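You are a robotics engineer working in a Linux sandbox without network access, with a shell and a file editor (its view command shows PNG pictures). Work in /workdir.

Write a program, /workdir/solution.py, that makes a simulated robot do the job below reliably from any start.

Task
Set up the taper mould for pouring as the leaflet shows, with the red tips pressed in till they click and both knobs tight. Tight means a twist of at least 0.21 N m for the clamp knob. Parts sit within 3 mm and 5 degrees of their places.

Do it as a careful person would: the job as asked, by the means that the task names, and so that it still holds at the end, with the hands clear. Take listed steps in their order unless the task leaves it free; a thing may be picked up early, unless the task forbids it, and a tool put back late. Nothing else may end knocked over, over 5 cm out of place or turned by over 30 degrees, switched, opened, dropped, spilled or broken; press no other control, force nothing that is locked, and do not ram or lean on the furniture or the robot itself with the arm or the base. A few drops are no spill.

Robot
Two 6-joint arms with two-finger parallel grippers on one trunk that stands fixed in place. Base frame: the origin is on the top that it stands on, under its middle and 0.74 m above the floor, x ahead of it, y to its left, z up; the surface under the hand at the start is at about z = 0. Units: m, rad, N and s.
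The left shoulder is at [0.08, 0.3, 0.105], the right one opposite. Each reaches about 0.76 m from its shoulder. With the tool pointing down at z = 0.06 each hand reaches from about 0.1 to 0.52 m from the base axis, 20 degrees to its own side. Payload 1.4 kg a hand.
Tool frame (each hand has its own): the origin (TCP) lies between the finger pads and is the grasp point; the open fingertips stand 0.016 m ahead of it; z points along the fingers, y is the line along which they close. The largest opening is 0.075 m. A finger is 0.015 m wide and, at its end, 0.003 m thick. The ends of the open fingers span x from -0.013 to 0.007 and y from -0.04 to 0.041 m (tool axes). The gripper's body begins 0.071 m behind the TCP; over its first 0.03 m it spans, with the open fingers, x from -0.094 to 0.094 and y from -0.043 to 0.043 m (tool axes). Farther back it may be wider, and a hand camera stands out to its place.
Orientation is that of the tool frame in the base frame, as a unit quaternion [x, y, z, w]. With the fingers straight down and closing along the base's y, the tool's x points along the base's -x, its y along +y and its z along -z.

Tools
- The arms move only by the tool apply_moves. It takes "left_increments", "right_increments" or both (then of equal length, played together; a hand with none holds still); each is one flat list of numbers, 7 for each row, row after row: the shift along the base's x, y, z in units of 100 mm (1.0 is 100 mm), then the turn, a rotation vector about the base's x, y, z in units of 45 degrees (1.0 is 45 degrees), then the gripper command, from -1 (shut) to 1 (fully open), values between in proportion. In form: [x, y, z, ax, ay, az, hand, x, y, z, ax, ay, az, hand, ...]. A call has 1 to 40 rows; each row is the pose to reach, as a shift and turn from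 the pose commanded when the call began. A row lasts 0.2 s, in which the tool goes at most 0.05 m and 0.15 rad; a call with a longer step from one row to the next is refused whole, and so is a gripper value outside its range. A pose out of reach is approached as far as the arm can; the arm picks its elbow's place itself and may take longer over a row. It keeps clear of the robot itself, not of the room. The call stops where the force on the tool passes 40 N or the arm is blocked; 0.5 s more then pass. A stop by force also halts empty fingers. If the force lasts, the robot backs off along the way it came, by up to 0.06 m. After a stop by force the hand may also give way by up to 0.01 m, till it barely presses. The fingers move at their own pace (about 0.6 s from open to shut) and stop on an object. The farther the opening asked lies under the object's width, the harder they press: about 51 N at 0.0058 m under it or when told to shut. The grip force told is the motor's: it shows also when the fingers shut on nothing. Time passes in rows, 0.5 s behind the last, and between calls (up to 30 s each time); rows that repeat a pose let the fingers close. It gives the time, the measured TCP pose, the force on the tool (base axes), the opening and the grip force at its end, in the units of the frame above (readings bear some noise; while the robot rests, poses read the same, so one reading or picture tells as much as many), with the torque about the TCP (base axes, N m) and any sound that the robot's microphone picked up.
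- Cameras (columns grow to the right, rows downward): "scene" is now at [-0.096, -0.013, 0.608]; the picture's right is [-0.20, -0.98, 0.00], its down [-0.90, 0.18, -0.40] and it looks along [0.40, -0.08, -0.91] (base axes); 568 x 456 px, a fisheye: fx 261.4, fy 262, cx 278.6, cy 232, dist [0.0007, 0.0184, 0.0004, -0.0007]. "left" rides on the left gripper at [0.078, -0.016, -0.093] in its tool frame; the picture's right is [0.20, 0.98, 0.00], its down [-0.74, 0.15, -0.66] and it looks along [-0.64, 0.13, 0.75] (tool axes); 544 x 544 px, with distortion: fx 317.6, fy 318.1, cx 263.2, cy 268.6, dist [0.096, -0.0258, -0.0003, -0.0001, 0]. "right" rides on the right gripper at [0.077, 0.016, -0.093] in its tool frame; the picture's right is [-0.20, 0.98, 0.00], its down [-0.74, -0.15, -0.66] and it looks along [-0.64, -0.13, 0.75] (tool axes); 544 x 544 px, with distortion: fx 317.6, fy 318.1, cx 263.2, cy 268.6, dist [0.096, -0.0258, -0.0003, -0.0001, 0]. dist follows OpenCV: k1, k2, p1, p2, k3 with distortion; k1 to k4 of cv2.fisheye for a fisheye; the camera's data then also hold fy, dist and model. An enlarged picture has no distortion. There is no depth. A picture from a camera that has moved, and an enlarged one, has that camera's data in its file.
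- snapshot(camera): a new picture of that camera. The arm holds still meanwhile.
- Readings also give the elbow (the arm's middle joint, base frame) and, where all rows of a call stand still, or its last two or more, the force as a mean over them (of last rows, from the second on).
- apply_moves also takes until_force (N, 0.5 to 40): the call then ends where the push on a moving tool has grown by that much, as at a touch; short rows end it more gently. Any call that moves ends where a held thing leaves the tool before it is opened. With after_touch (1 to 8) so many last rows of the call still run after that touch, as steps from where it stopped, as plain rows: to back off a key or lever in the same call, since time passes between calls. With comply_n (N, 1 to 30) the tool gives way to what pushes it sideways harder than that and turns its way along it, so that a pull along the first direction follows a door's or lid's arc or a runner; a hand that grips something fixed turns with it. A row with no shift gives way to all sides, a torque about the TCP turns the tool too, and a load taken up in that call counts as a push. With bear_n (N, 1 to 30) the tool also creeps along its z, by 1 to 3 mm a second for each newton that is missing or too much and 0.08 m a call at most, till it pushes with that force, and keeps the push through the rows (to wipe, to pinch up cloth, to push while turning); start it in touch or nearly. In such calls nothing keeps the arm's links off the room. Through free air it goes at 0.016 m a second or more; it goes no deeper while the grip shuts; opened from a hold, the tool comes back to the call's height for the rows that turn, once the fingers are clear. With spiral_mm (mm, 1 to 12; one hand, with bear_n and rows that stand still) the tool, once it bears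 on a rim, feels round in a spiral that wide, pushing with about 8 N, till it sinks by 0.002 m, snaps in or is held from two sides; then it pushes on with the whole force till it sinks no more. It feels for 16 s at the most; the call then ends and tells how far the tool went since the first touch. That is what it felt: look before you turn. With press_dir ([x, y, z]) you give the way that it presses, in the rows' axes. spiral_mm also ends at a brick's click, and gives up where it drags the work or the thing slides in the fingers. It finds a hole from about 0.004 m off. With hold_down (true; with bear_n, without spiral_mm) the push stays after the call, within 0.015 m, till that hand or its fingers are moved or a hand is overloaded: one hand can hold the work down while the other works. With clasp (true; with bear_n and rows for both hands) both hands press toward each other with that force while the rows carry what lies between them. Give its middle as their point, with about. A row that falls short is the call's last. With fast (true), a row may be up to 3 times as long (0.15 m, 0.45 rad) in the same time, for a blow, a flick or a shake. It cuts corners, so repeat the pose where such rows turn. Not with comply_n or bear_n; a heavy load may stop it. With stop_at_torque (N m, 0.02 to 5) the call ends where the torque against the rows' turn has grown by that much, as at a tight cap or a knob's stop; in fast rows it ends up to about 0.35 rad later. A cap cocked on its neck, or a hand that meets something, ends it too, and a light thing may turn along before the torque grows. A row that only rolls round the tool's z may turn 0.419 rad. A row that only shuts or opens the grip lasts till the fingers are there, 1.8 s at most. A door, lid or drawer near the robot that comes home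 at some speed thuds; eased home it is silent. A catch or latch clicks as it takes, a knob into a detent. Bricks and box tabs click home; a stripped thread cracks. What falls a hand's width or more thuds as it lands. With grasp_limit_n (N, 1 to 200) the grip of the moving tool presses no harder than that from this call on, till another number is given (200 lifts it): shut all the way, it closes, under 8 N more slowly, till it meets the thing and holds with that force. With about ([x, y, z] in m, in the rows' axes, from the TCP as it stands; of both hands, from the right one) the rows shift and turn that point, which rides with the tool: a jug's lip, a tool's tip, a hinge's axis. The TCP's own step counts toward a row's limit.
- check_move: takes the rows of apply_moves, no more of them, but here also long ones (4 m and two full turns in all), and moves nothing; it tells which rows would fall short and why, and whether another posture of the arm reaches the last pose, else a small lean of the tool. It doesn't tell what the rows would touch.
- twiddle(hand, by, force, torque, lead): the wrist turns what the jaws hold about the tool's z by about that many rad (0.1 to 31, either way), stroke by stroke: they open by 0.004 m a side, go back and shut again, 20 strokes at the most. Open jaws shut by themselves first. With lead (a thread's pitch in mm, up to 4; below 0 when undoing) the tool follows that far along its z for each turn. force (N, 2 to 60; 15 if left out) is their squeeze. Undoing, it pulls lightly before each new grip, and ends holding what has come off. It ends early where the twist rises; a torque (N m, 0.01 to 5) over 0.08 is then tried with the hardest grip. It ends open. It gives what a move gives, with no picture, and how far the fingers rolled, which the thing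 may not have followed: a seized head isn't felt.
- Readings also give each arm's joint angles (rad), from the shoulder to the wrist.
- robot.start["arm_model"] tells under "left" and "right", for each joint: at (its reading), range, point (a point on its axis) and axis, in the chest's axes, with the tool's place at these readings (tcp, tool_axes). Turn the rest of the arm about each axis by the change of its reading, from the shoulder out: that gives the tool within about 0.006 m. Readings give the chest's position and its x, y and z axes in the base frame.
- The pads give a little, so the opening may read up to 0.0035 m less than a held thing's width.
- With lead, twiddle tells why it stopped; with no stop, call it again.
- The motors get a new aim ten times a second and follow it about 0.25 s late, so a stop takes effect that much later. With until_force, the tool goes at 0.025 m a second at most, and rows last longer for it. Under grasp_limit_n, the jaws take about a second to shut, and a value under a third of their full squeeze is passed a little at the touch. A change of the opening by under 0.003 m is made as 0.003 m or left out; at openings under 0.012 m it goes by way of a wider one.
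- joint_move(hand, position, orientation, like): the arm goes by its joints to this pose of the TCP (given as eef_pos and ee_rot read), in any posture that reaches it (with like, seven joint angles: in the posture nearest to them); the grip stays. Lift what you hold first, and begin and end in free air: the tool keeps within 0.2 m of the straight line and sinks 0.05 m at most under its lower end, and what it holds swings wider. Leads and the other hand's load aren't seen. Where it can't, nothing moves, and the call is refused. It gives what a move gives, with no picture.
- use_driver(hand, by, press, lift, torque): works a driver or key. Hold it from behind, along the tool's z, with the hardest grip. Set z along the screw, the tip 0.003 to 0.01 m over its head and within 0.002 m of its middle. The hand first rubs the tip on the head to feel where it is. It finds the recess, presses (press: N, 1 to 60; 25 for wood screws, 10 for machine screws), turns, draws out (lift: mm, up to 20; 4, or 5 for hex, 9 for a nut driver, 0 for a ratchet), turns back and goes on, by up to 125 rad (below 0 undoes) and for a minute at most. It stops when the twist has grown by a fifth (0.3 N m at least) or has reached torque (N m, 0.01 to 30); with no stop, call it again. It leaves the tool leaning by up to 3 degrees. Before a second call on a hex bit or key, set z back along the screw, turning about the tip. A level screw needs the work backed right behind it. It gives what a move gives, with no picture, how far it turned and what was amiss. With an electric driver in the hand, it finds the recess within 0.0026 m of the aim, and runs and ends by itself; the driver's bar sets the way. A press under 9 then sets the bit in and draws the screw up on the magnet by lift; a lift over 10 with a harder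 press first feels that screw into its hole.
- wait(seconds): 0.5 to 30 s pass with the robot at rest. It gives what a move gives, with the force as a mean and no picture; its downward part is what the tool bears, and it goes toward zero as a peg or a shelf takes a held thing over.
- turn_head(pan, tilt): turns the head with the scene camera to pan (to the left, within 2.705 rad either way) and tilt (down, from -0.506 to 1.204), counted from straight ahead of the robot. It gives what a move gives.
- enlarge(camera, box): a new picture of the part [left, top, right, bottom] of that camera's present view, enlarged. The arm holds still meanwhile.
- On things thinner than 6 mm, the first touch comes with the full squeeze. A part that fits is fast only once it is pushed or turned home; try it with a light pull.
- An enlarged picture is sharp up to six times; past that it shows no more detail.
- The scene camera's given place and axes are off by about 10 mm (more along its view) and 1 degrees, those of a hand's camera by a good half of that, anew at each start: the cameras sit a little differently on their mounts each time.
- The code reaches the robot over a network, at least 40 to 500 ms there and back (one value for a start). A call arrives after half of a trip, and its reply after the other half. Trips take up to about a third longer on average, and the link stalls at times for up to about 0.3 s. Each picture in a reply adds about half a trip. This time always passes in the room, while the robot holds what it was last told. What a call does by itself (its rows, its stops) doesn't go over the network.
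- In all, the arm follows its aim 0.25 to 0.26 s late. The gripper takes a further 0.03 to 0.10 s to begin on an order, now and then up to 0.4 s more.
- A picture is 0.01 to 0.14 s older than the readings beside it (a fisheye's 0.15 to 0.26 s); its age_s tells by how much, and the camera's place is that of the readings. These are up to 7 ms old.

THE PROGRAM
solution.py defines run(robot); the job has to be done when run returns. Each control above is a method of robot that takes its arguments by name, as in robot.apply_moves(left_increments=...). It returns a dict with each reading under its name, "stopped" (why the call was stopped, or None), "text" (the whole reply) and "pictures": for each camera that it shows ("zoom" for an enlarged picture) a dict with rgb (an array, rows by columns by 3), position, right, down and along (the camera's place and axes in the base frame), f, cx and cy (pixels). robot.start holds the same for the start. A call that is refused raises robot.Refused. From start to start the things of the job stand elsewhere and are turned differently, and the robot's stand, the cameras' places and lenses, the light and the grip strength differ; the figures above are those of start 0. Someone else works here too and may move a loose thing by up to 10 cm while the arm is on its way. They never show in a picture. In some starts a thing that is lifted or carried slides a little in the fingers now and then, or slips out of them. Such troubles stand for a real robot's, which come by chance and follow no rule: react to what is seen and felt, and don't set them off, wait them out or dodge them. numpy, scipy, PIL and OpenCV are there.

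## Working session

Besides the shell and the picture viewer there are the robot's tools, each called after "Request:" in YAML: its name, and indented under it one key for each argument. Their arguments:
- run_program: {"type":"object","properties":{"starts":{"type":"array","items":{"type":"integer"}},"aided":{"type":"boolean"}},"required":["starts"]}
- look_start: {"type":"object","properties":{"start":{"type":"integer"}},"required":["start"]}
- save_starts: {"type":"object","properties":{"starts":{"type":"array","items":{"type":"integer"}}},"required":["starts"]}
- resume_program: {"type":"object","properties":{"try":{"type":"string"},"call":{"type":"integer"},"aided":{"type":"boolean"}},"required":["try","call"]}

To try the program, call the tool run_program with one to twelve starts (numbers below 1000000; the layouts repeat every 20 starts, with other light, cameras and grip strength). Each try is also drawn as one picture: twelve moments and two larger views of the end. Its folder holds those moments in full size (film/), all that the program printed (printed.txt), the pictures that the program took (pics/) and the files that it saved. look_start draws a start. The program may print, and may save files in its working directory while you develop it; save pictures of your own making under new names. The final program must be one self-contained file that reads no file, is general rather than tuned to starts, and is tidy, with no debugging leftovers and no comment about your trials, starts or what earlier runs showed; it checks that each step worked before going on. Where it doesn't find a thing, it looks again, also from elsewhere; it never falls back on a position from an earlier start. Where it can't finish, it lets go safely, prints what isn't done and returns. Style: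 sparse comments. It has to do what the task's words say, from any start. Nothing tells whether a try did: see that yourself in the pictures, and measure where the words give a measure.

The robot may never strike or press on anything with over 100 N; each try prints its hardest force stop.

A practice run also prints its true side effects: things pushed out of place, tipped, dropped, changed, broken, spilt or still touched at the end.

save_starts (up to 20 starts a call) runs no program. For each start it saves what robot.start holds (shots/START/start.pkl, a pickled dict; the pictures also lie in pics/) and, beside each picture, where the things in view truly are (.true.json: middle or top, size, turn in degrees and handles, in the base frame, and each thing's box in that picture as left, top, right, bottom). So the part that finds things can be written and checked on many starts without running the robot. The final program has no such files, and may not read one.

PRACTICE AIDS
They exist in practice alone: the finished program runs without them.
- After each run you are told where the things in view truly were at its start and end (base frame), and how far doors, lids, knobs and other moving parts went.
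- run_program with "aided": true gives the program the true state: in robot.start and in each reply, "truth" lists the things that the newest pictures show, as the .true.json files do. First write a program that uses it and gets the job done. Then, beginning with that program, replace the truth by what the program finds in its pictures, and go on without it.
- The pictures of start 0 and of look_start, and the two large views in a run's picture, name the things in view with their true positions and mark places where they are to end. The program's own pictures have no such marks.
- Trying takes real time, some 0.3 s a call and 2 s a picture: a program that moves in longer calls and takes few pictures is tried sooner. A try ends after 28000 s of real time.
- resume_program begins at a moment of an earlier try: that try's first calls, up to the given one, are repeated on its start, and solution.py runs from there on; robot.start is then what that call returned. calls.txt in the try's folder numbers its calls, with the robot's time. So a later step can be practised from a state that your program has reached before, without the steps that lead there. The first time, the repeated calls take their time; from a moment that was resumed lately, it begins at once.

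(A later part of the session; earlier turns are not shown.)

```bash
cd /workdir; cat src/4_arm.py src/5_room.py
```

```text
# ---------------------------------------------------------------- the arms

STIFFNESS = np.array([80, 80, 80, 10, 10, 10.0])
FRICTION = np.array([0.3, 0.45, 0.5, 0.33, 0.42, 0.4]) * DEG
PLAY = np.array([0.14, 0.02, 0.01, 0.03, 0.055, 0.06]) * DEG
# How a joint's true angle differs from its reading: always, by torque, by angle, and from place to place.
ERRORS = np.array([[0] * 6, [0, 0.02, 0, 0.45, 0.3, 0], [0] * 6, [0] * 6]) * DEG
ERROR_SIZES = np.array([[1.4, 1.1, 1.1, 2.2, 1.7, 1.8], [0, 0.03, 0.04, 0.45, 0.5, 0.1],
                        [0.1, 0.1, 0.1, 0.4, 0.2, 0.1], [0.07, 0.07, 0.07, 0.12, 0.14, 0.1]]) * DEG
USUAL = np.array([0, 0, 1.8, 1, 1.57, 0])


class Trouble(Exception):
    """A step that did not work."""


def between(A, B, shift, turn=0.1):
    """Evenly spaced poses after A, up to B."""
    d, w = B[:3, 3] - A[:3, 3], rotvec(B[:3, :3] @ A[:3, :3].T)
    n = int(max(length(d) / shift, length(w) / turn)) + 1
    return [pose(A[:3, 3] + d * k / n, rot(w * k / n) @ A[:3, :3]) for k in range(1, n + 1)]


class Arm(Linkage):
    """One arm as it truly is. Postures are true joint angles; its orders allow for errors, friction and load."""

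    def __init__(self, robot, belief, hand):
        super().__init__(hand)
        self.robot, self.belief, self.hand, self.ideal, self.errors = robot, belief, hand, Linkage(hand), ERRORS.copy()
        self.slots = belief.add(self, np.r_[ERROR_SIZES.ravel(), 0.35 * DEG, 0.6 * DEG, 1.3 * MM])
        self.nudge(np.r_[np.zeros(25), -0.6 * DEG, -1.4 * MM])
        self.lag = np.stack([np.zeros(6), FRICTION], 1)
        self.lag_doubt = np.tile(np.diag([0.2 * DEG, 0.12 * DEG]) ** 2, (6, 1, 1))
        self.way, self.q, self.opening, self.told = np.zeros(6), None, WIDEST, WIDEST
        self.held, self.thrust, self.calibrated = None, 0.0, False
        self.read(robot.start)
        self.sent = self.tcp
        self.camera = Camera(belief, hand, robot.start["pictures"][hand], self)

    def read(self, reply):
        self.reply, self.gap = reply, reply[self.hand + "_finger_gap"]
        self.tcp = pose(reply[self.hand + "_eef_pos"], Rotation.from_quat(reply[self.hand + "_ee_rot"]).as_matrix())
        q = np.array(reply[self.hand + "_joint angles"])[[0, 1, 3, 4, 5, 6]]
        finer = self.ideal.ik(self.tcp)
        if finer is not None and np.abs(finer - q).max() < DEG:
            q = (q + 2 * finer) / 3
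        keep = 1.0 if self.q is None else math.exp(-np.abs(q - self.q).max() / 0.6)
        self.errors[3] *= keep
        self.belief.fade(self.slots[18:24], keep, np.diag((1 - keep ** 2) * ERROR_SIZES[3] ** 2 + (0.03 * DEG) ** 2))
        self.q, self.causes = q, self.causes_at(q)

    def nudge(self, dx):
        """The joints' errors, then the tilt of the mount and the length of the upper arm."""
        self.errors += dx[:24].reshape(4, 6)
        self.mount[:3, :3] = rot(np.r_[dx[24:26], 0]) @ self.mount[:3, :3]
        self.upper += dx[26]
        self.low, self.high = LOW + self.errors[0] + 0.01, HIGH + self.errors[0] - 0.01

    def burden(self, q, thrust=0.0):
        """Joint torques from the held part's weight and from what it is pressed on."""
        weight, point = (self.held.kind.weight, self.held.T[:3, 3]) if self.held else (0, PAD)
        return self.leverage(q, point) * (thrust - weight)

    def causes_at(self, q):
        return np.array([np.ones(6), self.own_weight(q) + self.burden(q), q - USUAL, np.ones(6)])

    def error(self, causes):
        return (self.errors * causes).sum(0) - PLAY * self.way

    def posture(self):
        return self.q + self.error(self.causes)

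    def world(self):
        return self.fk(self.posture())

    def motion(self):
        _, points, axes = self.chain(self.posture())
        joints, tilts = np.c_[np.cross(points, axes), axes].T, adjoint(pose(points[0]))[:, 3:5]
        J = np.zeros((6, len(self.belief.P)))
        J[:, self.slots] = np.c_[np.tile(joints, 4) * self.causes.ravel(), tilts, np.r_[unit(points[2] - points[1]), 0, 0, 0]]
        return J

    def hull(self):
        return self.balls(self.posture(), self.gap)

    def holds(self):
        return self.held is not None and self.gap > self.held.kind.width - 8 * MM

    def play(self, A):
        """Doubt about the held part, given in the tool's axes at the pads."""
        return adjoint(inv(self.held.T) @ pose(PAD)) @ A

    def slips(self):
        """How the held part may have slid: most likely straight down, else in any way between the pads."""
        sag = doubt(1.2, 1.2, 7, 1, 1 + 3 * self.held.kind.long, 1)
        return adjoint(pose(at(inv(self.held.T), PAD))) @ sag, self.play(doubt(5, 1, 5, 1, 6, 1))

    def twist(self):
        return self.reply[self.hand + "_moment"][2]

    def rows(self, poses, opening):
        rows = [np.r_[10 * (T[:3, 3] - self.sent[:3, 3]), rotvec(T[:3, :3] @ self.sent[:3, :3].T) * 4 / math.pi,
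                      2 * opening / WIDEST - 1] for T in poses]
        return {self.hand + "_increments": np.ravel(rows).tolist()}

    def send(self, poses, **options):
        """Plays the poses as rows, once the fingers have their new opening; tells whether they all ran."""
        poses, self.told = [self.sent] * (self.opening != self.told) + poses, self.opening
        poses = [T for A, B in zip([self.sent] + poses, poses) for T in between(A, B, 0.049, 0.147)]
        while poses:
            batch = list(itertools.takewhile(lambda T: apart(T, self.sent)[1] < 2.9, poses[:40]))
            self.read(self.robot.apply_moves(**self.rows(batch, self.opening), **options))
            self.sent, poses = batch[-1], poses[len(batch):]
            if self.reply["stopped"] or "out of reach" in self.reply["text"]:
                note("STOPPED", self.hand, sounds(self.reply))  # dev
                self.settle()
                return False
        return True

    def settle(self):
        """Makes the pose that the arm has reached its commanded one."""
        self.sent, self.way, self.thrust = self.tcp, np.zeros(6), 0.0
        if not self.reply["stopped"]:
            place = [self.reply[self.hand + name] for name in ("_eef_pos", "_ee_rot")]
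            self.read(self.robot.joint_move(hand=self.hand, position=list(place[0]), orientation=list(place[1])))

    def follow(self, postures, thrust=None, **options):
        """Goes through the postures, a row for each. In contact it presses down with thrust; else it learns its lag."""
        orders, before, last = [], self.q, self.posture()
        for q in postures:
            self.thrust += np.clip((thrust or 0) - self.thrust, -8, 8)
            self.way, sag = np.clip(self.way + (q - last) / (0.12 * DEG), -1, 1), self.burden(q, self.thrust) / STIFFNESS
            order = q - self.error(self.causes_at(q - self.errors[0])) - sag + self.lag[:, 0] + self.way * self.lag[:, 1]
            orders.append(np.clip(order, LOW + 0.002, HIGH - 0.002))
            last = q
        if not self.send(list(self.ideal.fk(np.array(orders))), **options):
            return False
        if thrust is None:
            self.learn_lag(orders[-1] - self.q + sag, np.abs(self.q - before))
        return True

    def learn_lag(self, lag, moved):
        far = min(moved.max() / 0.5, 1)
        self.lag[:, 0] *= 1 - 0.4 * far
        self.lag_doubt += np.diag([(0.03 + 0.12 * far) * DEG, 0.01 * DEG]) ** 2
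        for j in np.flatnonzero((moved > 0.2 * DEG) & (np.abs(self.way) > 0.9)):
            h, P = np.array([1, self.way[j]]), self.lag_doubt[j]
            gain = P @ h / (h @ P @ h + (0.15 * DEG) ** 2)
            self.lag[j] += gain * np.clip(lag[j] - h @ self.lag[j], -DEG, DEG)
            self.lag_doubt[j] -= np.outer(gain, h @ P)

    def reach(self, T):
        q = self.ik(T)
        if q is None:
            raise Trouble("a pose is out of reach")
        return q

    def line(self, *goals, pace=0.012, thrust=None):
        """Straight moves of the tool through the poses."""
        poses = [T for A, B in zip((self.world(),) + goals, goals) for T in between(A, B, pace)]
        return self.follow([self.reach(T) for T in poses + poses[-1:] * (2 if thrust else 0)], thrust)

    def let_go(self, opening, distance):
        """Opens the hand and draws it straight back, as far as the arm can."""
        postures = (self.ik(T, 0.01) for T in between(self.world(), backed(self.world(), distance), 0.006))
        self.opening = min(opening, WIDEST)
        self.follow([self.posture(), *itertools.takewhile(lambda q: q is not None, postures)])

    def grip(self, force):
        self.opening = self.told = 0.0
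        return self.send([self.sent] * 2, grasp_limit_n=force)

    def relax(self):
        self.way = np.zeros(6)
        return self.follow([self.posture()] * (1 + int(self.thrust / 8)), 0)

    def heard(self, *sounds):
        return any(sound in line for line in self.reply["text"].splitlines() if "heard" in line for sound in sounds)


# ---------------------------------------------------------------- the room: what is where, and ways through it

CLEAR = 0.025
FLOOR = linalg.block_diag(spread(0.12, 0.08), 1e-4) ** 2
NUDGED = spread(4, 2, 0.1, 0.1)


class Room:
    def __init__(self, robot):
        self.robot, self.rng, self.belief = robot, np.random.default_rng(0), Belief()
        self.arms = [Arm(robot, self.belief, hand) for hand in SIDE]
        self.scene = Camera(self.belief, "scene", robot.start["pictures"]["scene"])
        self.head = camera_pose(robot.start["pictures"]["scene"])
        self.stand, self.walls = robot_shape(), Shape()
        self.shoulders, self.barred = Shape().drum(60, 0, 160, 88, -300).drum(60, 0, 160, 88, 300), {arm: [] for arm in self.arms}
        self.parts = {kind: [Body(self.belief, kind) for _ in range(kind.count)] for kind in KINDS}
        self.base = self.parts[BASE][0]
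        for holder, (kind, pitch, lean) in HOLDERS.items():
            for k, body in enumerate(self.parts[kind]):
                body.put(flat((k - 2) * pitch, 0, kind.stand), spread(0.3, 0.1, 0.1, lean), self.parts[holder][0])

    def bodies(self):
        return [body for group in self.parts.values() for body in group if body.found()]

    def family(self, body):
        return [body] + [kin for child in self.bodies() if child.parent is body for kin in self.family(child)]

    def other(self, arm):
        return self.arms[1 - self.arms.index(arm)]

    # -------- looking

    def turn_head(self, pan, tilt):
        self.robot.turn_head(pan=pan, tilt=tilt)
        head = camera_pose(self.robot.snapshot(camera="scene")["pictures"]["scene"])
        self.scene.T, self.head = head @ inv(self.head) @ self.scene.T, head
        self.scene.loosen(spread(3, 0.4))

    def look(self, camera, points, border=12):
        box = camera.box(np.reshape(points, (-1, 3)), border)
        return View(self.robot.enlarge(camera=camera.name, box=box)["pictures"]["zoom"], camera)

    def behind_arms(self, P, camera):
        eye, hidden = camera.world()[:3, 3], np.zeros(len(P), bool)
        rays, far = unit(P - eye), length(P - eye)
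        for arm in self.arms:
            centres = arm.hull() - eye
            radii = RADII + (1 * MM if camera is arm.camera else 4 * MM if arm.calibrated else 12 * MM)
            centres, radii = (a[length(centres) > radii + 0.025] for a in (centres, radii))
            along = rays @ centres.T
            hidden |= (((centres ** 2).sum(1) - along ** 2 < radii ** 2) & (along > 0) & (along < far[:, None])).any(1)
        return hidden

    def visible(self, view, body, x):
        """The edges of a body and what it carries that the view shows, were the body moved by x."""
        T, camera, family = body.world(), view.camera.world(), self.family(body)
        eye = at(inv(T @ step(x)), camera[:3, 3])
        places, edges = [inv(T) @ kin.world() for kin in family], []
        for kin, place in zip(family, places):
            own = kin.kind.shape.outline(at(inv(place), eye))
            own["point"] = at(place, own["point"])
            own["along"], own["inward"] = own["along"] @ place[:3, :3].T, own["inward"] @ place[:3, :3].T
            for other, its in zip(family, places):
                if other is not kin:
                    own = own[other.kind.shape.distance(at(inv(its), own["point"])) > 1.5 * MM]
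            edges.append(own)
        edges = np.concatenate(edges)
        for kin, place in zip(family, places):
            edges = edges[~kin.kind.shape.hides(at(inv(place), edges["point"]), at(inv(place), eye), -0.6 * MM)]
        whole, P = len(edges), at(T @ step(x), edges["point"])
        seen = view.inside(view.pixel(at(inv(camera), P))) & ~self.behind_arms(P, view.camera)
        for other in self.bodies():
            if other not in family:
                back = inv(other.world())
                seen[seen] = ~other.kind.shape.hides(at(back, P[seen]), at(back, camera[:3, 3]), 0.5 * MM)
        return edges[seen], seen.sum() / max(whole, 1)

    def see(self, view, body, least=0.45, moved=np.zeros((6, 6))):
        """Fits a body to a view and takes that in. False where it isn't there, None where it is hidden.

        The body may have moved by about that much since it was last seen.
        """
        camera, lens = view.camera, np.eye(len(self.belief.P))[view.camera.slots[6]]
        M, H = inv(camera.world()) @ body.world(), np.vstack([body.against(camera), lens])
        loose = linalg.block_diag(moved @ moved.T, 0)
        C = H @ self.belief.P @ H.T + FLOOR + loose
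        edges, shown = self.visible(view, body, np.zeros(6))
        if len(edges) < 14 or shown < 0.12:
            return None
        fits = [view.track(M, x, C, edges, (5, 3, 2)) for x in view.guesses(M, C, edges, self.rng)]
        x = max(fits, key=lambda fit: fit[1] - 0.004 * fit[0] @ np.linalg.solve(C, fit[0]))[0]
        edges, shown = self.visible(view, body, x)
        if len(edges) < 14 or shown < 0.12:
            return None
        x, share, A, z = view.track(M, x, C, edges, (3, 2, 2))
        R = np.eye(7) + A @ FLOOR @ A.T
        surprise = self.belief.surprise(A @ H, z, R + A @ loose @ A.T)
        trace(view, body, M, x, edges, shown, share, surprise, A, z)  # dev
        if share < least or surprise > 45:
            return False
        fitted, zoom = M @ step(x), camera.lens + x[6]

        def measure():
            off = np.r_[unstep(inv(fitted) @ inv(camera.world()) @ body.world()), camera.lens - zoom]
            return A @ np.vstack([body.against(camera), lens]), z - A @ (x + off)

        body.loosen(moved)
        self.belief.update(measure, R)
        return True

    def check(self, camera, body, *moves, view=None):
        """Looks at a body; where it doesn't fit, allows for it to have moved in each of these ways in turn."""
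        view = view or self.look(camera, [kin.corners() for kin in self.family(body)])
        seen = self.see(view, body)
        for moved in moves:
            seen = self.see(view, body, 0.55, moved) if seen is False else seen
        return seen

    def calibrate(self, arm):
        """Looks at the base from several sides, which shows the errors of the arm and its camera."""
        base, arm.opening = self.base, WIDEST
        self.park(self.other(arm))
        height = max(kin.middle()[2] for kin in self.family(base)) - 0.03
        postures = np.vstack([self.viewpoints(arm, at(base.world(), (x, 0, height)), (0.22, 0.28)) for x in (-0.08, 0, 0.08)])
        if not len(postures):
            raise Trouble("the base can't be looked at")
        uv = np.array([arm.camera.pixel(base.corners(), arm.fk(q) @ arm.camera.T) for q in postures])
        framed = -np.maximum(np.abs(uv - arm.camera.c) / arm.camera.c - 0.9, 0).sum((1, 2))
        score, fits = framed - 0.3 * length(postures - arm.posture()), 0
        novelty = np.full(len(postures), np.inf)
        for _ in range(9):
            q = postures[score.argmax()]
            self.travel(arm, q)
            if self.check(self.scene, base, spread(1, 0.5, 0.1, 0.1)) is False:
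                raise Trouble("the base has moved")
            seen = self.see(self.look(arm.camera, base.corners()), base)
            fits, novelty = fits + bool(seen), np.minimum(novelty, length(postures - q))
            score = novelty + 0.15 * framed
            if fits == 6:
                break
        if fits < 4:
            raise Trouble("the base is not seen")
        arm.calibrated = True
        note("calibrated", arm.hand, arm.errors[0] / DEG, arm.camera.T[:3, 3] / MM)  # dev
        state(self, [base])  # dev

    # -------- moving

    def clearance(self, arm, postures, gap, gripped=None):
        """For each posture and each ball of arm and load, how far it keeps from everything beyond its margin."""
        P, size = arm.balls(postures, gap), RADII + MARGINS + (0 if arm.calibrated else 12 * MM)
        links = np.arange(len(RADII) - len(LINKS), len(RADII))
        if arm.held and not gripped:
            T = arm.fk(postures) @ arm.held.T
            P = np.concatenate([P, arm.held.kind.skin @ T[:, :3, :3].transpose(0, 2, 1) + T[:, None, :3, 3]], 1)
            size = np.r_[size, np.zeros(len(arm.held.kind.skin))]
        d = P[..., 2].copy()
        solids = [(pose(), self.stand, links[:3]), (pose(), self.walls, [])]
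        solids += [(b.world(), b.kind.shape, FINGERS if b is gripped else []) for b in self.bodies() if b is not arm.held]
        for T, shape, exempt in solids:
            if shape.solids:
                low, high = shape.bounds()
                near = length(P - at(T, (low + high) / 2)) < length(high - low) / 2 + size + CLEAR
                near[:, exempt] = False
                d[near] = np.minimum(d[near], shape.distance(at(inv(T), P[near])))
        other = self.other(arm).hull()
        for k in [] if gripped else [*range(0, 9, 2), *range(len(HAND), len(RADII))]:
            if length(P[:, 0] - other[k]).min() < 0.35:
                d = np.minimum(d, length(P - other[k]) - RADII[k])
        hand = np.delete(np.arange(len(size)), links)
        for k in links[:8]:
            d[:, hand] = np.minimum(d[:, hand], length(P[:, hand] - P[:, k, None]) - RADII[k])
        return d - size

    def risk(self, arm, postures):
        """How likely the robot is to bar each posture; it keeps its hands well away from its shoulders."""
        P = arm.ideal.balls(postures - arm.errors[0], 0.045)[:, :-len(LINKS)]
        depth = RADII[:-len(LINKS)] - self.shoulders.distance(P.reshape(-1, 3)).reshape(P.shape[:2])
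        barred = ((postures < arm.low) | (postures > arm.high)).any(1)
        for q in self.barred[arm]:
            barred |= length(postures - q) < 0.12
        return np.where(barred, math.inf, ramp(depth.max(1), -0.025, 0.045) ** 1.5)

    def allows(self, arm, postures):
        """Asks the robot about the risky ones, a little nearer to the shoulder, and remembers a no."""
        for q in postures[self.risk(arm, postures) > 0]:
            self.park(self.other(arm))
            T = arm.ideal.fk(q - arm.errors[0])
            rows = arm.rows([shifted(T, 4 * MM * unit(arm.mount[:3, 3] - T[:3, 3]))], 0.047)
            if "no clear posture" in self.robot.check_move(**rows)["text"]:
                note("barred", arm.hand, q, self.risk(arm, q[None]))  # dev
                self.barred[arm].append(q)
                return False
        return True

    def rate(self, arm, routes):
        """For each route of postures: its cost, closely spaced postures, and the rows needed up to each."""
        paths = []
        for route in routes:
            route = np.array(route)
            sweep = length(np.diff(arm.balls(route, 0.0), axis=0)).max(1)
            marks = np.r_[0, np.cumsum(sweep + 0.05 * length(np.diff(route, axis=0)) + 1e-6)]
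            s = np.linspace(0, 1, 8 + int(marks[-1] / 0.022))
            s = marks[-1] * (s - 0.1 * np.sin(2 * math.pi * s))
            paths.append(np.stack([np.interp(s, marks, angles) for angles in route.T], 1))
        room = self.clearance(arm, np.concatenate(paths), max(arm.gap, arm.opening)).min(1)
        rated = []
        for path, c in zip(paths, np.split(room, np.cumsum([len(p) for p in paths]))):
            T = arm.fk(path)
            shift = length(np.diff(T[:, :3, 3], axis=0))
            turn = length(np.diff(T[:, :3, :3], axis=0).reshape(-1, 9)) / math.sqrt(2)
            sweep, tight = np.maximum(shift, 0.15 * turn), np.minimum(c[1:], c[:-1])
            rows = np.max([shift / 0.043, turn / 0.128, sweep / (0.008 + 1.4 * np.maximum(tight, 0))], 0)
            hit = max(min(c[0], c[-1], 2 * MM) - c.min(), 0)
            cost = rows.sum() + 300 * sweep @ (1 - ramp(tight, 0, CLEAR)) ** 2 + 2e4 * hit
            rated.append((cost, hit, path, np.r_[0, np.cumsum(rows)]))
        return rated

    def travel(self, arm, goal):
        """Moves to a posture round whatever is in the way, the slower the closer it comes."""
        start = arm.posture()
        ups = [[arm.raised(q, h) if h else q for h in (0, 0.035, 0.08, 0.16)] for q in (start, goal)]
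        routes = [[start, a, (a + b) / 2, b, goal] for a in ups[0] for b in ups[1]]
        best = None
        for attempt in range(10):
            for route, rating in zip(routes, self.rate(arm, routes)):
                if best is None or rating[0] < best[0][0]:
                    best = rating, route
            (cost, hit, path, rows), route = best
            if hit == 0 and (cost < rows[-1] + 14 or attempt > 2):
                break
            noise = self.rng.normal(size=(20, 3, 6)) * self.rng.choice([0.05, 0.15, 0.4], (20, 1, 1))
            noise[:, 1, 1] -= np.abs(noise[:, 1, 0])
            routes = [[start, *np.clip(route[1:4] + n * [[0.4], [1], [0.4]], arm.low + 0.05, arm.high - 0.05), goal]
                      for n in noise]
        note("travel", arm.hand, "tries", attempt, "cost %.0f rows %.0f hit %.1f" % (cost, rows[-1], hit / MM))  # dev
        if hit > 2 * MM:
            raise Trouble("there is no free way")
        ticks = np.linspace(0, rows[-1], int(rows[-1]) + 2)
        ticks = np.r_[ticks[1:-1], ticks[-1] - 0.3 * ticks[1], ticks[-1]]
        if not arm.follow(np.stack([np.interp(ticks, rows, angles) for angles in path.T], 1)):
            raise Trouble("the arm was stopped")
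        if np.abs(arm.posture() - goal).max() > 4 * DEG:
            arm.settle()
            raise Trouble("the arm was held up")

    def park(self, arm, swing=0.0):
        goal = np.r_[swing, PARK[1:]]
        if np.abs(arm.posture() - goal).max() > 0.1:
            self.travel(arm, goal)

    def free_spots(self, body):
        """Poses on the bare table with room round them, the nearest to the robot's middle first."""
        kind, spots = body.kind, []
        solids = [(b.world(), b.kind.shape) for b in self.bodies() if b is not body] + [(pose(), self.stand), (pose(), self.walls)]
        for x, y, yaw in itertools.product(np.arange(0.12, 0.46, 0.04), np.arange(-0.32, 0.33, 0.04),
                                           np.arange(0, 3.1, math.pi / 6) if kind.long else [0]):
            P = at(flat(x, y, 0, yaw), kind.skin)
            if P[:, 0].min() > 0.04 and all(shape.distance(at(inv(T), P)).min() > 0.022 for T, shape in solids):
                spots.append(flat(x, y, 0, yaw))
        return sorted(spots, key=lambda T: length(T[:2, 3] - [0.25, 0]))

    def viewpoints(self, arm, target, distances):
        """Postures in free air from which the hand's camera looks at a point."""
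        postures = []
        for heading, lean, far in itertools.product(np.arange(24) * math.pi / 12, (-0.55, -0.3, 0, 0.25, 0.5), distances):
            camera = aim((0, 0, 0), heading, lean) @ arm.camera.T
            q = arm.ik(backed(pose(target, camera[:3, :3]), far) @ inv(arm.camera.T), 0.12)
            postures += [] if q is None else [q]
        postures = np.reshape(postures, (-1, 6))
        if not len(postures):
            return postures
        return postures[(self.clearance(arm, postures, WIDEST).min(1) > 0.015) & (self.risk(arm, postures) == 0)]
```

```bash
cd /workdir; cat src/6_find.py
```

```text
# ---------------------------------------------------------------- finding things on the table

CELL = 0.003
GRID = np.stack(np.meshgrid(np.arange(-0.15, 0.84, CELL), np.arange(-0.9, 1.05, CELL), indexing="ij"), -1)
CELLS = np.pad(GRID.reshape(-1, 2), ((0, 0), (0, 1)))


def colours(view):
    """How much each pixel looks like each of the colours in the job."""
    r, g, b = np.log(view.soft + 8).transpose(2, 0, 1)
    wood = ramp(r - b, 0.4, 0.55) * ramp(r - g, 0.1, 0.18) * ramp(r - g, 0.62, 0.52) * ramp(g - b, 1.1, 0.95)
    light = g - (np.percentile(g[wood > 0.5], 60) if wood.mean() > 0.03 else np.median(g))
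    grey = ramp(r - b, 0.6, 0.4)
    return {"wood": wood * ramp(light, -0.9, -0.6),
            "red": ramp(r - g, 0.75, 1.1),
            "teal": ramp(g - r, 0.0, 0.15) * ramp(b - r, -0.1, 0.05) * ramp(light, 0.3, 0.0),
            "gold": np.maximum(ramp(g - b, 0.9, 1.25) * ramp(r - g, 0.65, 0.5), ramp(g - b, 0.35, 0.5) * ramp(r - g, 0.12, 0.06)),
            "brown": ramp(r - g, 0.25, 0.42) * ramp(r - g, 1.0, 0.8) * ramp(light, -0.35, -0.7),
            "black": grey * ramp(light, -0.25, -0.55),
            "pale": grey * ramp(light, -0.6, -0.2),
            "white": grey * ramp(light, 0.1, 0.4)}


# The patch by which a kind is spotted: colour, height over its foot, half length and half width (mm).
PATCHES = {BASE: ("teal", 10, 170, 40), TIP: ("red", 14, 14, 14), BRACE: ("brown", 7, 165, 22),
           TUBE: ("black", 100, 8, 8), TROUGH: ("pale", 14, 165, 26), KNOB: ("black", 19, 15, 15),
           BRIDGE: ("gold", 10, 114, 8), PIN: ("white", 146, 7, 7)}


class Survey:
    """Views of the table, laid out as maps from above."""

    def __init__(self, room, views):
        self.room, self.views = room, []
        for view in views:
            T, coarse = view.camera.world(), np.mgrid[0:view.size[1]:6, 0:view.size[0]:6][::-1].transpose(1, 2, 0)
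            rays = np.c_[(coarse.reshape(-1, 2) - view.c) / view.f, np.ones(coarse.size // 2)]
            hidden = room.behind_arms(at(T, unit(rays)), view.camera).reshape(coarse.shape[:2])
            free = cv2.resize(1 - hidden.astype(np.float32), tuple(int(n) for n in view.size))
            self.views.append((view, colours(view), free))

    def map(self, colour, height):
        total, weight = np.zeros(GRID.shape[:2], np.float32), 1e-3
        for view, maps, free in self.views:
            uv = view.pixel(at(inv(view.camera.world()), CELLS + height * UP).reshape(*GRID.shape[:2], 3))
            seen = view.inside(uv) * view.sample(uv, free)
            total, weight = total + seen * view.sample(uv, cv2.blur(maps[colour], (3, 3))), weight + seen
        return total / weight

    def spots(self, kind, foot, offsets=(0.0,), count=4):
        """The likeliest places (x, y, yaw) of a part with its foot at that height, or of a row of them."""
        colour, height, long, wide = PATCHES[kind]
        image = self.map(colour, foot + height * MM)
        n = int((long + 30 + np.abs(offsets).max() / MM) * MM / CELL)
        x, y = np.mgrid[-n:n + 1, -n:n + 1] * CELL / MM
        scores, period = [], 2 * math.pi if abs(sum(offsets)) > MM else math.pi
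        yaws = np.arange(0, period, 3 * DEG) if kind.long or np.any(offsets) else [0.0]
        for yaw in yaws:
            u, v = x * math.cos(yaw) + y * math.sin(yaw), y * math.cos(yaw) - x * math.sin(yaw)
            d = np.min([np.maximum(abs(u - o / MM) - long, abs(v) - wide) if kind.long else np.hypot(u - o / MM, v) - wide
                        for o in offsets], 0)
            inner, band = ramp(d, 2, -1), (d > 7) & (d < 19)
            scores.append(cv2.filter2D(image, -1, inner / inner.sum() - band / band.sum()))
        best, which, found = np.max(scores, 0), np.argmax(scores, 0), []
        best[self.room.walls.distance(CELLS).reshape(best.shape) < 0.012] = 0
        for _ in range(count):
            cell = np.unravel_index(best.argmax(), best.shape)
            if best[cell] > 0.2:
                found.append((*GRID[cell], yaws[which[cell]]))
                note("spot", kind.name, GRID[cell].round(3), round(yaws[which[cell]] / DEG), round(best[cell], 2)) if OPT.get("spots") else 0  # dev
            P = at(inv(flat(*GRID[cell], 0, yaws[which[cell]])), CELLS)[:, :2]
            best[(length(P / [0.03 + 0.7 * long * MM, 0.036]) < 1).reshape(best.shape)] = 0
        return found

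    def add_walls(self):
        """The walls that bound the table, and the top beside it with what lies there."""
        wood = cv2.morphologyEx((self.map("wood", 0) > 0.5).astype(np.uint8), cv2.MORPH_OPEN, np.ones((9, 9))) > 0
        wood &= GRID[..., 0] > 0.05
        if not wood.any():
            raise Trouble("the table is not seen")
        (_, right), (back, left) = np.percentile(GRID[wood], (0.1, 99.9), axis=0) / MM
        self.room.walls = Shape().box(back, 1500, -1500, 1500, 0, 1500).box(-500, 1500, max(left, 395), 1500, 0, 1500)
        self.room.walls.box(170, back, -1500, right - 20, 0, 70).box(-500, back, -1500, right, -10, 0)
        note("walls", back, left, right)  # dev

    def add_leaflet(self):
        """Whatever large and pale stands on the table, leaning back."""
        room, eye = self.room, self.room.scene.world()[:3, 3]
        pale = (self.map("pale", 0).ravel() > 0.5) & (room.walls.distance(CELLS) > 0.02) & (CELLS[:, 0] > 0.25)
        for body in room.bodies():
            back = inv(body.world())
            pale[pale] = ~body.kind.shape.hides(at(back, CELLS[pale]), at(back, eye), 5 * MM)
        pale = cv2.erode(pale.reshape(GRID.shape[:2]).astype(np.uint8), np.ones((3, 3)))
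        count, labels, stats, _ = cv2.connectedComponentsWithStats(pale)
        for k in range(1, count):
            if stats[k, cv2.CC_STAT_AREA] > 0.015 / CELL ** 2:
                P = GRID[labels == k] / MM
                front = np.percentile(P[:, 0], 2)
                foot = P[P[:, 0] < front + 30, 1]
                for z in range(0, 280, 40):
                    room.walls.box(front - 8 + 0.45 * z, front + 220, foot.min() - 10, foot.max() + 10, z, z + 40)
                note("leaflet", front, foot.min(), foot.max())  # dev


class Finder:
    def __init__(self, room):
        self.room, self.first = room, None

    def map_fixtures(self):
        """Lays out walls, leaflet and the brace's rest by what is now known of the head's camera."""
        self.first.add_walls()
        self.first.add_leaflet()
        brace, rest = self.room.parts[BRACE][0], self.room.parts[REST][0]
        if brace.known:
            rest.put(shifted(brace.T, -BRACE.stand * UP), spread(0, 0))

    def scan(self):
        square = np.array([(-1, -1, 0), (-1, 1, 0), (1, -1, 0), (1, 1, 0)]) * 0.21
        centres = itertools.product((0.1, 0.43), (-0.52, -0.16, 0.2, 0.6), (0,))
        return Survey(self.room, [self.room.look(self.room.scene, square + c, 0) for c in centres])

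    def taken(self, body):
        """Whether it would lie inside something else."""
        middle = body.middle()[None]
        others = [other for other in self.room.bodies() if other not in self.room.family(body)]
        return self.room.stand.distance(middle)[0] < 0.012 or any(
            other.kind.shape.distance(at(inv(other.world()), middle))[0] < 4 * MM for other in others if other.kind is not REST)

    def try_spot(self, body, T, camera):
        """Looks closely at a spot, and keeps the body there if it fits."""
        room, kind, was = self.room, body.kind, (body.T, body.parent)
        body.put(T, spread(14, 2.5 if kind.long else 14 if kind.period else 0.1, 0.1, 0.1))
        if not self.taken(body):
            view = room.look(camera, [kin.corners() for kin in room.family(body)])
            if room.see(view, body, 0.4 if kind is BLOCK else 0.55) and not self.taken(body):
                return True
        body.known, (body.T, body.parent) = False, was
        return False

    def places(self, survey, body):
        """Where a missing body may be, by the colour of its uppermost parts."""
        kind = body.kind
        load = [b for group in self.room.parts.values() for b in group if b.parent is body and b.known]
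        tops = [b for b in load if b.kind.long]
        if kind in HOLDERS:
            spots = survey.spots(load[0].kind, load[0].kind.stand, [b.T[0, 3] for b in load]) if load else []
        elif tops:
            top = max(tops, key=lambda b: b.T[2, 3])
            spots = survey.spots(top.kind, kind.stand + top.T[2, 3])
        else:
            spots = survey.spots(kind, kind.stand, count=9 + kind.count)
        if kind is BASE:
            spots = [(x, y, yaw_of(body.T) + wrap(yaw - yaw_of(body.T), math.pi)) for x, y, yaw in spots]
        return [flat(x, y, kind.stand, yaw) for x, y, yaw in spots]

    def missing(self, kinds=(BASE, BLOCK, RACK) + ORDER):
        return [body for kind in kinds for body in self.room.parts[kind] if not body.known]

    def find(self, survey, camera):
        for kind in (BASE, BLOCK, RACK, TROUGH, BRACE, BRIDGE, TIP, KNOB, TUBE, PIN):
            for body in self.missing([kind]):
                if body.T[:2, 3].any() or body.parent:
                    body.known = True
                    body.known = body.found() and not self.taken(body) and bool(self.room.check(camera, body, NUDGED))
            missing = self.missing([kind])
            for T in self.places(survey, missing[0]) if missing else []:
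                if missing and self.try_spot(missing[0], T, camera):
                    missing.pop(0)

    def peer(self, target):
        """Searches round a point with the nearer hand's camera."""
        room = self.room
        arm = room.arms[int(target[1] < 0)]
        room.park(room.other(arm))
        if room.base.known and not arm.calibrated:
            room.calibrate(arm)
        postures = room.viewpoints(arm, target, (0.25, 0.32))
        if len(postures) and not arm.held:
            steep = (arm.fk(postures) @ arm.camera.T)[:, 2, 2]
            room.travel(arm, postures[(steep + 0.1 * length(postures - arm.posture())).argmin()])
            picture = room.robot.enlarge(camera=arm.hand, box=[0, 0, *map(int, arm.camera.size)])["pictures"]["zoom"]
            self.find(Survey(room, [View(picture, arm.camera)]), arm.camera)

    def search(self, kinds):
        """Looks for whatever is missing till those kinds are found: from above, then with the hands' cameras."""
        room = self.room
        for swing in (0.0, 0.7, -0.7):
            if not self.missing(kinds):
                return
            for arm in room.arms:
                room.park(arm, swing)
            survey = self.scan()
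            if not self.first:
                survey.add_walls()
            self.find(survey, room.scene)
            if not self.first:
                self.first = survey
                self.map_fixtures()
        for x, y in ((0.1, 0.47), (0.1, -0.47), (0.42, 0.1), (0.2, 0.1), (0.2, -0.1), (0.42, -0.1), (0.35, 0.4), (0.35, -0.4)):
            if self.missing(kinds):
                self.peer(np.array([x, y, 0]))

    def review(self):
        """Forgets what is no longer where it was."""
        room = self.room
        for body in room.bodies():
            if body.parent is None and room.check(room.scene, body, NUDGED) is False:
                body.known = False
```

```bash
cd /workdir; sed -n 1,330p src/7_job.py
```

```text
# ---------------------------------------------------------------- choosing grips

LEANS = np.array([-20, -10, 0, 10, 20, 30, 38, 46, 54, 63, 75]) * DEG
BACK, HOVER = 0.035, 0.009
ROOMY, SNUG = 0.016, 0.008
LOBE = KNOB.period
DEAR = 8


def grips(kind):
    """Tool poses in a part's frame, each with what speaks against it."""
    found = []
    for hold, lean in itertools.product(kind.holds, LEANS):
        T = aim(hold, math.pi / 8 if kind is KNOB else 0, lean)
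        found.append((shifted(T, -T[:3, :3] @ PAD), lean ** 2 + 8 * kind.weight * abs(hold[0]) + 60 * abs(kind.holds[0][2] - hold[2])))
    return found


def rate_grips(room, arm, body, T, tools, lift, opening, pitch, press=0):
    """For each tool pose in the part's frame, its best turn about the part's axis: the cost, the angle and the postures."""
    best, options, postures = [(math.inf, 0.0, [])] * len(tools), [], []
    for (k, G), turn in itertools.product(enumerate(tools), np.arange(0, 6.28, pitch)):
        tool = T @ flat(0, 0, 0, turn) @ G
        poses = [shifted(tool, lift * UP), tool, backed(tool, BACK)]
        strokes = [turned(tool, a * LOBE * UP, T[:3, 3]) for a in (-0.6, 0.6, -1.1, 1.1) if body.kind is KNOB and T[2, 3] > 0.1]
        qs = list(itertools.takewhile(lambda q: q is not None, (arm.ik(P, 0.04) for P in poses + strokes[:2])))
        if len(qs) == len(poses + strokes[:2]):
            options.append((k, turn, any(arm.ik(P, 0.04) is None for P in strokes[2:])))
            postures.append(qs)
    if not options:
        return best
    Q = np.array(postures)
    d = room.clearance(arm, Q.reshape(-1, 6), opening, body).reshape(*Q.shape[:2], -1).min(1)
    margin = np.minimum(Q - arm.low, arm.high - Q).min(1)
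    margin[:, 2] = np.minimum(margin[:, 2], (Q[..., 2].min(1) - CRANK) / 2.5)
    near, give = (1 - ramp(d, 0, 0.016)) ** 2, arm.leverage(Q[:, 1:2]) * press / STIFFNESS
    cost = 2 * near.max(1) + 0.3 * near.sum(1) + 3000 * np.maximum(-d.min(1), 0)
    cost += 2 * ((1 - ramp(margin, 0.04, 0.5)) ** 2).sum(1) + 0.5 * (Q[:, 1, 4] - math.pi / 2) ** 2 + 0.1 * Q[:, 1, 5] ** 2
    cost += (length(give[:, 0, 3:]) / (10 * DEG)) ** 2.5
    Q = np.concatenate([Q, Q[:, 1:2] - give], 1)
    cost += 6 * room.risk(arm, Q.reshape(-1, 6)).reshape(Q.shape[:2]).max(1)
    for (k, turn, cramped), c, qs in zip(options, np.where(d.min(1) > -2.5 * MM, cost, math.inf), Q):
        if c + 2 * cramped < best[k][0]:
            best[k] = c + 2 * cramped, turn, qs
    return best


def rate_picks(room, arm, body, tools):
    return rate_grips(room, arm, body, body.world(), tools, body.kind.draw, body.kind.width + ROOMY, body.kind.period or 15 * DEG)


def rate_places(room, arm, body, goal, tools, ledge, press):
    pitch = math.pi if body.kind.long else 10 * DEG
    return rate_grips(room, arm, body, goal, tools, ledge + HOVER + 5 * MM, body.kind.width + SNUG, pitch, press)


def plan(room, body, goal, ledge, press):
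    """The cost, the arm and the grip that suit best both where the part is and where it goes."""
    tools, costs = zip(*grips(body.kind))
    for _ in range(12):
        choices = []
        for arm in room.arms:
            picks, places = rate_picks(room, arm, body, tools), rate_places(room, arm, body, goal, tools, ledge, press)
            whims = room.rng.exponential(0.7 * min(body.failures, 3), len(tools))
            choices += [(cost + pick[0] + 1.5 * place[0] + whim, arm, flat(0, 0, 0, pick[1]) @ G, [*pick[2], *place[2]])
                        for G, cost, pick, place, whim in zip(tools, costs, picks, places, whims)]
        cost, arm, G, postures = min(choices, key=lambda choice: choice[0])
        if cost == math.inf or room.allows(arm, np.array(postures)):
            return cost, arm, G
    return math.inf, arm, G


# ---------------------------------------------------------------- putting a part in

CREEP = doubt(0.8, 0.3, 0.8, 0.3, 0.8, 0.3)
# A knob's drop for a radian, the height at which it is just clear of the trough, and the twist to read (N m).
SINK, LOOSE, TIGHT = 1.25 * MM / (2 * math.pi), 123.9 * MM, 0.45


class Way:
    """The straight way of the held part down to a seat on its guide, or on the table."""

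    def __init__(self, arm, guide, seat, ledge, press):
        self.arm, self.body, self.guide, self.seat, self.ledge, self.press = arm, arm.held, guide, seat, ledge, press
        yaw, period = yaw_of(inv(self.goal()) @ self.body.world()), self.body.kind.period
        self.seat = seat @ flat(0, 0, 0, yaw - wrap(yaw, period) if period else yaw)

    def goal(self):
        return self.guide.world() @ self.seat if self.guide else self.seat

    def tool(self, height, x=0.0, y=0.0, yaw=0.0):
        return self.goal() @ flat(x, y, height, yaw) @ inv(self.body.T)

    def miss(self):
        return inv(self.goal()) @ self.body.world()

    def height(self):
        return self.miss()[2, 3]

    def entered(self, least=2.5 * MM):
        depth = self.ledge - self.height()
        return depth > least and length(at(self.miss(), depth * UP)[:2]) < 4 * MM

    def home(self, slack=2 * MM):
        return self.height() < slack and length(at(self.miss(), self.ledge * UP)[:2]) < 4 * MM

    def report(self, what):  # dev
        m, arm = unstep(self.miss()), self.arm  # dev
        note(what, (m[:3] / MM).round(1), (m[3:] / DEG).round(1), "F", arm.reply[arm.hand + "_ft_force"], "Mz", arm.twist(), "gap %.1f" % (arm.gap / MM), sounds(arm.reply), *true_of(self.body))  # dev

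    def hover(self, gap=HOVER):
        top = self.ledge + gap
        lifted = shifted(self.arm.world(), max(top - self.height(), 0) * UP)
        self.arm.line(lifted, self.tool(top + 0.45 * gap), self.tool(top), pace=0.003, thrust=0)

    def land(self):
        """Comes down lightly on the mouth of the hole."""
        self.arm.line(self.tool(self.ledge - (2 if self.body.kind is TIP else 4) * MM), pace=0.002, thrust=0)
        self.report("  land")  # dev

    def lower(self):
        """Goes down, pressing as hard as the part resists, till it is home or stuck."""
        arm, force, stride, stalls = self.arm, 0.0, 8 * MM, 0
        for _ in range(30):
            before = self.height()
            goal = min(max(before - stride, -3 * MM), before - 3 * MM)
            ran = arm.line(self.tool(goal), pace=0.003, thrust=force)
            self.report("  lower %.0f" % force)  # dev
            gained = before - self.height()
            stalls += self.height() < 1.5 * MM and gained < MM
            force = max(force + max(0.7 * (self.height() - goal) / MM, 2.5 if gained < MM else -4), 0)
            stride = np.clip(1.5 * gained, 4 * MM, 0.016)
            if not ran or force > self.press or stalls > (self.body.kind is TUBE) or self.height() < -7 * MM or not arm.holds():
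                break
        arm.relax()

    def click(self):
        """Grips harder and presses till the part snaps in. Tells whether that was heard."""
        arm = self.arm
        arm.grip(30)
        for share in (0.4, 0.62, 0.82, 1.0):
            ran = arm.line(self.tool(0), thrust=share * self.press)
            self.report("  press %.0f" % (share * self.press))  # dev
            clicked = arm.heard("snap", "click")
            if clicked or not ran:
                break
        arm.relax()
        arm.grip(self.body.kind.squeeze)
        return clicked

    def feel(self):
        """Feels round for the hole under a light push."""
        height, turns = self.height() - 2 * MM, np.linspace(0, 6 * math.pi, 34)
        self.arm.line(*[self.tool(height, r * math.cos(a), r * math.sin(a), self.body.kind.long * 5 * r * math.sin(1.6 * a))
                        for a, r in zip(turns, np.linspace(0.5, 2.5, 34) * MM)], self.tool(height), thrust=2.5)
        self.report("felt")  # dev


class Thread:
    """Screws a knob down its post, stroke by stroke, with the hand leaning as it holds it."""

    def __init__(self, room, arm, knob, seat, G):
        self.room, self.arm, self.knob, self.seat = room, arm, knob, seat
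        self.G = shifted(G, KNOB.holds[0] - at(G, PAD))
        low, high = self.leeway(-1), self.leeway(1)
        stroke = min(high - low, LOBE * np.clip((high - low + 0.15) // LOBE, 1, 3))
        self.end = np.clip(-stroke / 2, low, high - stroke)
        self.start = self.end + stroke
        note("strokes", low / DEG, high / DEG, stroke / DEG)  # dev

    def tool(self, yaw):
        return self.room.base.world() @ self.seat @ flat(0, 0, 0, yaw) @ self.G

    def yaw(self):
        return yaw_of(inv(self.room.base.world() @ self.seat) @ self.arm.world() @ inv(self.G))

    def leeway(self, side):
        """How far the hand can swing round the post to one side."""
        for yaw in side * np.arange(0, 1.6, 0.05):
            q = self.arm.ik(self.tool(yaw + 0.1 * side), 0.02)
            if q is None or self.room.clearance(self.arm, q[None], KNOB.width + ROOMY, self.knob).min() < -3 * MM:
                break
            if side * yaw > 0.6 * LOBE and self.room.risk(self.arm, q[None])[0] > 0.3:
                break
        return yaw

    def turn(self, start, end, pace, **options):
        yaws = np.linspace(start, end, 2 + int(abs(end - start) / pace))[1:]
        return self.arm.follow([self.arm.reach(self.tool(yaw)) for yaw in yaws], 0, **options)

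    def engage(self, way):
        """Turns the held knob back and then on, pressing lightly. Tells whether it then resists a pull."""
        arm, yaws = self.arm, np.r_[np.arange(0, self.start, 0.13), np.arange(self.start, self.end, -0.13), self.end]
        arm.follow([arm.reach(way.tool(0, yaw=yaw)) for yaw in yaws], 2.5)
        way.report("engage")  # dev
        before = way.height()
        arm.line(way.tool(before + 6 * MM, yaw=self.end), pace=0.002, thrust=0)
        way.report("pull")  # dev
        rise = way.height() - before
        arm.line(way.tool(before, yaw=self.end), pace=0.003, thrust=0)
        return rise < 3.5 * MM

    def sink(self):
        """Takes in how far the stroke has brought the knob down."""
        angle = self.yaw() - self.start
        self.seat = shifted(self.seat, SINK * angle * UP)
        self.knob.put(flat(*self.seat[:3, 3], yaw_of(self.knob.T) + angle), spread(0.2, 6, 0.1, 0.3), self.room.base)

    def watch(self):
        """Checks that the knob has sunk as reckoned."""
        room, knob = self.room, self.knob
        view = room.look(self.arm.camera, [room.base.corners(), knob.corners()])
        room.check(self.arm.camera, room.base, spread(2, 1, 0.1, 0.1), view=view)
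        room.see(room.look(self.arm.camera, knob.corners()), knob, 0.6, spread(0.3, 10, 3, 0.5))
        note("  knob at", knob.T[:3, 3] / MM, "reckoned", self.seat[2, 3] / MM)  # dev
        if abs(knob.T[2, 3] - self.seat[2, 3]) > 2.5 * MM:
            self.seat[2, 3] = min(knob.T[2, 3], KNOB.seats[0][2])

    def tighten(self):
        """Grips hard and goes on in small steps. Tells whether the twist is there."""
        arm, yaw, easy = self.arm, self.yaw(), 0
        arm.grip(60)
        while yaw > self.end and easy < 4 and arm.twist() < TIGHT:
            yaw -= (0.6 + 7 * np.clip(TIGHT - arm.twist(), 0, 0.35)) * DEG
            arm.follow([arm.reach(self.tool(yaw))] * 2, 0)
            note("  tighten %.1f %.1f" % (yaw / DEG, self.yaw() / DEG), arm.twist(), arm.gap / MM, sounds(arm.reply))  # dev
            easy += arm.twist() < 0.15
        tight = arm.twist() >= TIGHT
        arm.relax()
        return tight

    def screw(self):
        """Goes on till the knob is tight, but stays near the other's height, so that the trough isn't tipped."""
        arm, knob, top = self.arm, self.knob, self.seat[2, 3]
        other = next(body for body in self.room.parts[KNOB] if body is not knob)
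        floor = min(other.T[2, 3], top) - 1.2 * MM if other.seated else LOOSE
        for count in range(int(60 / max(self.start - self.end, 0.5))):
            arm.opening, left = KNOB.width + 0.012, (self.seat[2, 3] - floor) / SINK
            if knob.sure or left < 0.2:
                break
            self.turn(self.yaw(), self.start, 0.14)
            if count % 5 == 1:
                self.watch()
            arm.opening, pace = 0.0, 0.14 if self.seat[2, 3] > LOOSE + 0.2 * MM else 0.055
            free = self.turn(self.start, max(self.end, self.start - left), pace, stop_at_torque=0.2, grasp_limit_n=30)
            note("stroke", count, "z %.2f yaw %.0f" % (self.seat[2, 3] / MM, self.yaw() / DEG), arm.reply[arm.hand + "_ft_force"], arm.twist(), arm.gap / MM, sounds(arm.reply), *true_of(knob))  # dev
            if arm.gap < KNOB.width - 5 * MM:
                knob.known = knob.seated = False
                raise Trouble("the knob has come off its post")
            knob.sure = not free and self.tighten()
            self.sink()
        other.sure &= top - self.seat[2, 3] < 25 * DEG * SINK
        note("SCREWED", knob.sure, self.seat[2, 3] / MM, "turned", (top - self.seat[2, 3]) / SINK / DEG)  # dev
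        arm.opening = KNOB.width + 0.012
        self.turn(self.yaw(), 0, 0.14)
        arm.let_go(arm.opening, BACK)


# ---------------------------------------------------------------- the job

class Job:
    def __init__(self, robot):
        self.robot, self.room = robot, Room(robot)
        self.finder, self.origin, self.part = Finder(self.room), None, None

    def begin(self):
        for arm in self.room.arms:
            arm.follow(np.linspace(arm.posture(), PARK, 19)[1:])
        self.room.turn_head(0.0, 1.1)
        self.finder.search((BASE, BLOCK, RACK) + ORDER)
        state(self.room)  # dev
        for arm in self.room.arms:
            if self.room.base.known and not arm.calibrated:
                self.attempt(self.room.calibrate, arm)
        self.finder.map_fixtures()

    def busy(self):
        return next((arm for arm in self.room.arms if arm.held), None)

    def approach(self, arm, body, G):
        """Brings the open hand round a part."""
        room, kind = self.room, body.kind
        room.park(room.other(arm))
        if not arm.calibrated:
            room.calibrate(arm)
        arm.opening = min(kind.width + ROOMY, WIDEST)
        room.travel(arm, arm.reach(backed(body.world() @ G, BACK)))
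        view, holder = room.look(arm.camera, [kin.corners() for kin in room.family(body.parent or body)]), body.parent
        if holder and room.check(arm.camera, holder, NUDGED, view=view) is False and not room.check(room.scene, holder):
            raise Trouble(f"the {holder.kind.name} is not where it was")
        if not room.check(arm.camera, body, spread(4, 2 + 12 * (kind is KNOB), 2, 1), view=view) and not body.seated:
            body.known = False
            raise Trouble(f"the {kind.name} is not where it was")
        state(room, [body])  # dev
        for back, pace in ((0.7 * BACK, 0.006), (0.012, 0.004)):
            tool = body.world() @ G
            if not arm.line(backed(tool, back), tool, pace=pace):
                room.barred[arm].append(arm.reach(tool))
                raise Trouble(f"the hand is stopped short of the {kind.name}")
            room.check(arm.camera, body)
            note("at grip", unstep(inv(body.world() @ G) @ arm.world())[:3] / MM)  # dev
            if apart(body.world() @ G, arm.world())[0] < 1.5 * MM:
                break

    def pick(self, arm, body, G, draw):
        kind = body.kind
        self.approach(arm, body, G)
        arm.grip(kind.squeeze)
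        note("shut", arm.gap / MM, arm.reply[arm.hand + "_grip_force"])  # dev
        if not kind.width - 7 * MM < arm.gap < kind.width + 4 * MM:
            raise Trouble(f"the {kind.name} is not gripped")
        self.origin = body.parent, body.T, inv(G)
        body.attach(arm)
        arm.held = body
        self.centre(arm)
        arm.line(shifted(arm.world(), draw * UP), pace=0.005, thrust=0)
        self.room.check(arm.camera, body, *arm.slips())
        note("in hand", unstep(inv(G) @ inv(body.T))[:3] / MM, unstep(inv(G) @ inv(body.T))[3:] / DEG, "gap %.1f" % (arm.gap / MM), *true_of(body))  # dev

    def centre(self, arm):
        """Takes in that the jaws have centred and squared what they hold."""
        body = arm.held

        def residual(T):
            hold = at(inv(T), PAD) * [body.kind.long, 0, 1]
            return np.array([at(T, hold)[1], T[1, 2], T[1, 0] * body.kind.long])

        body.loosen(adjoint(pose(at(inv(body.T), PAD))) @ spread(2.7, 1 + 2 * body.kind.long, 0.7, 1))
```

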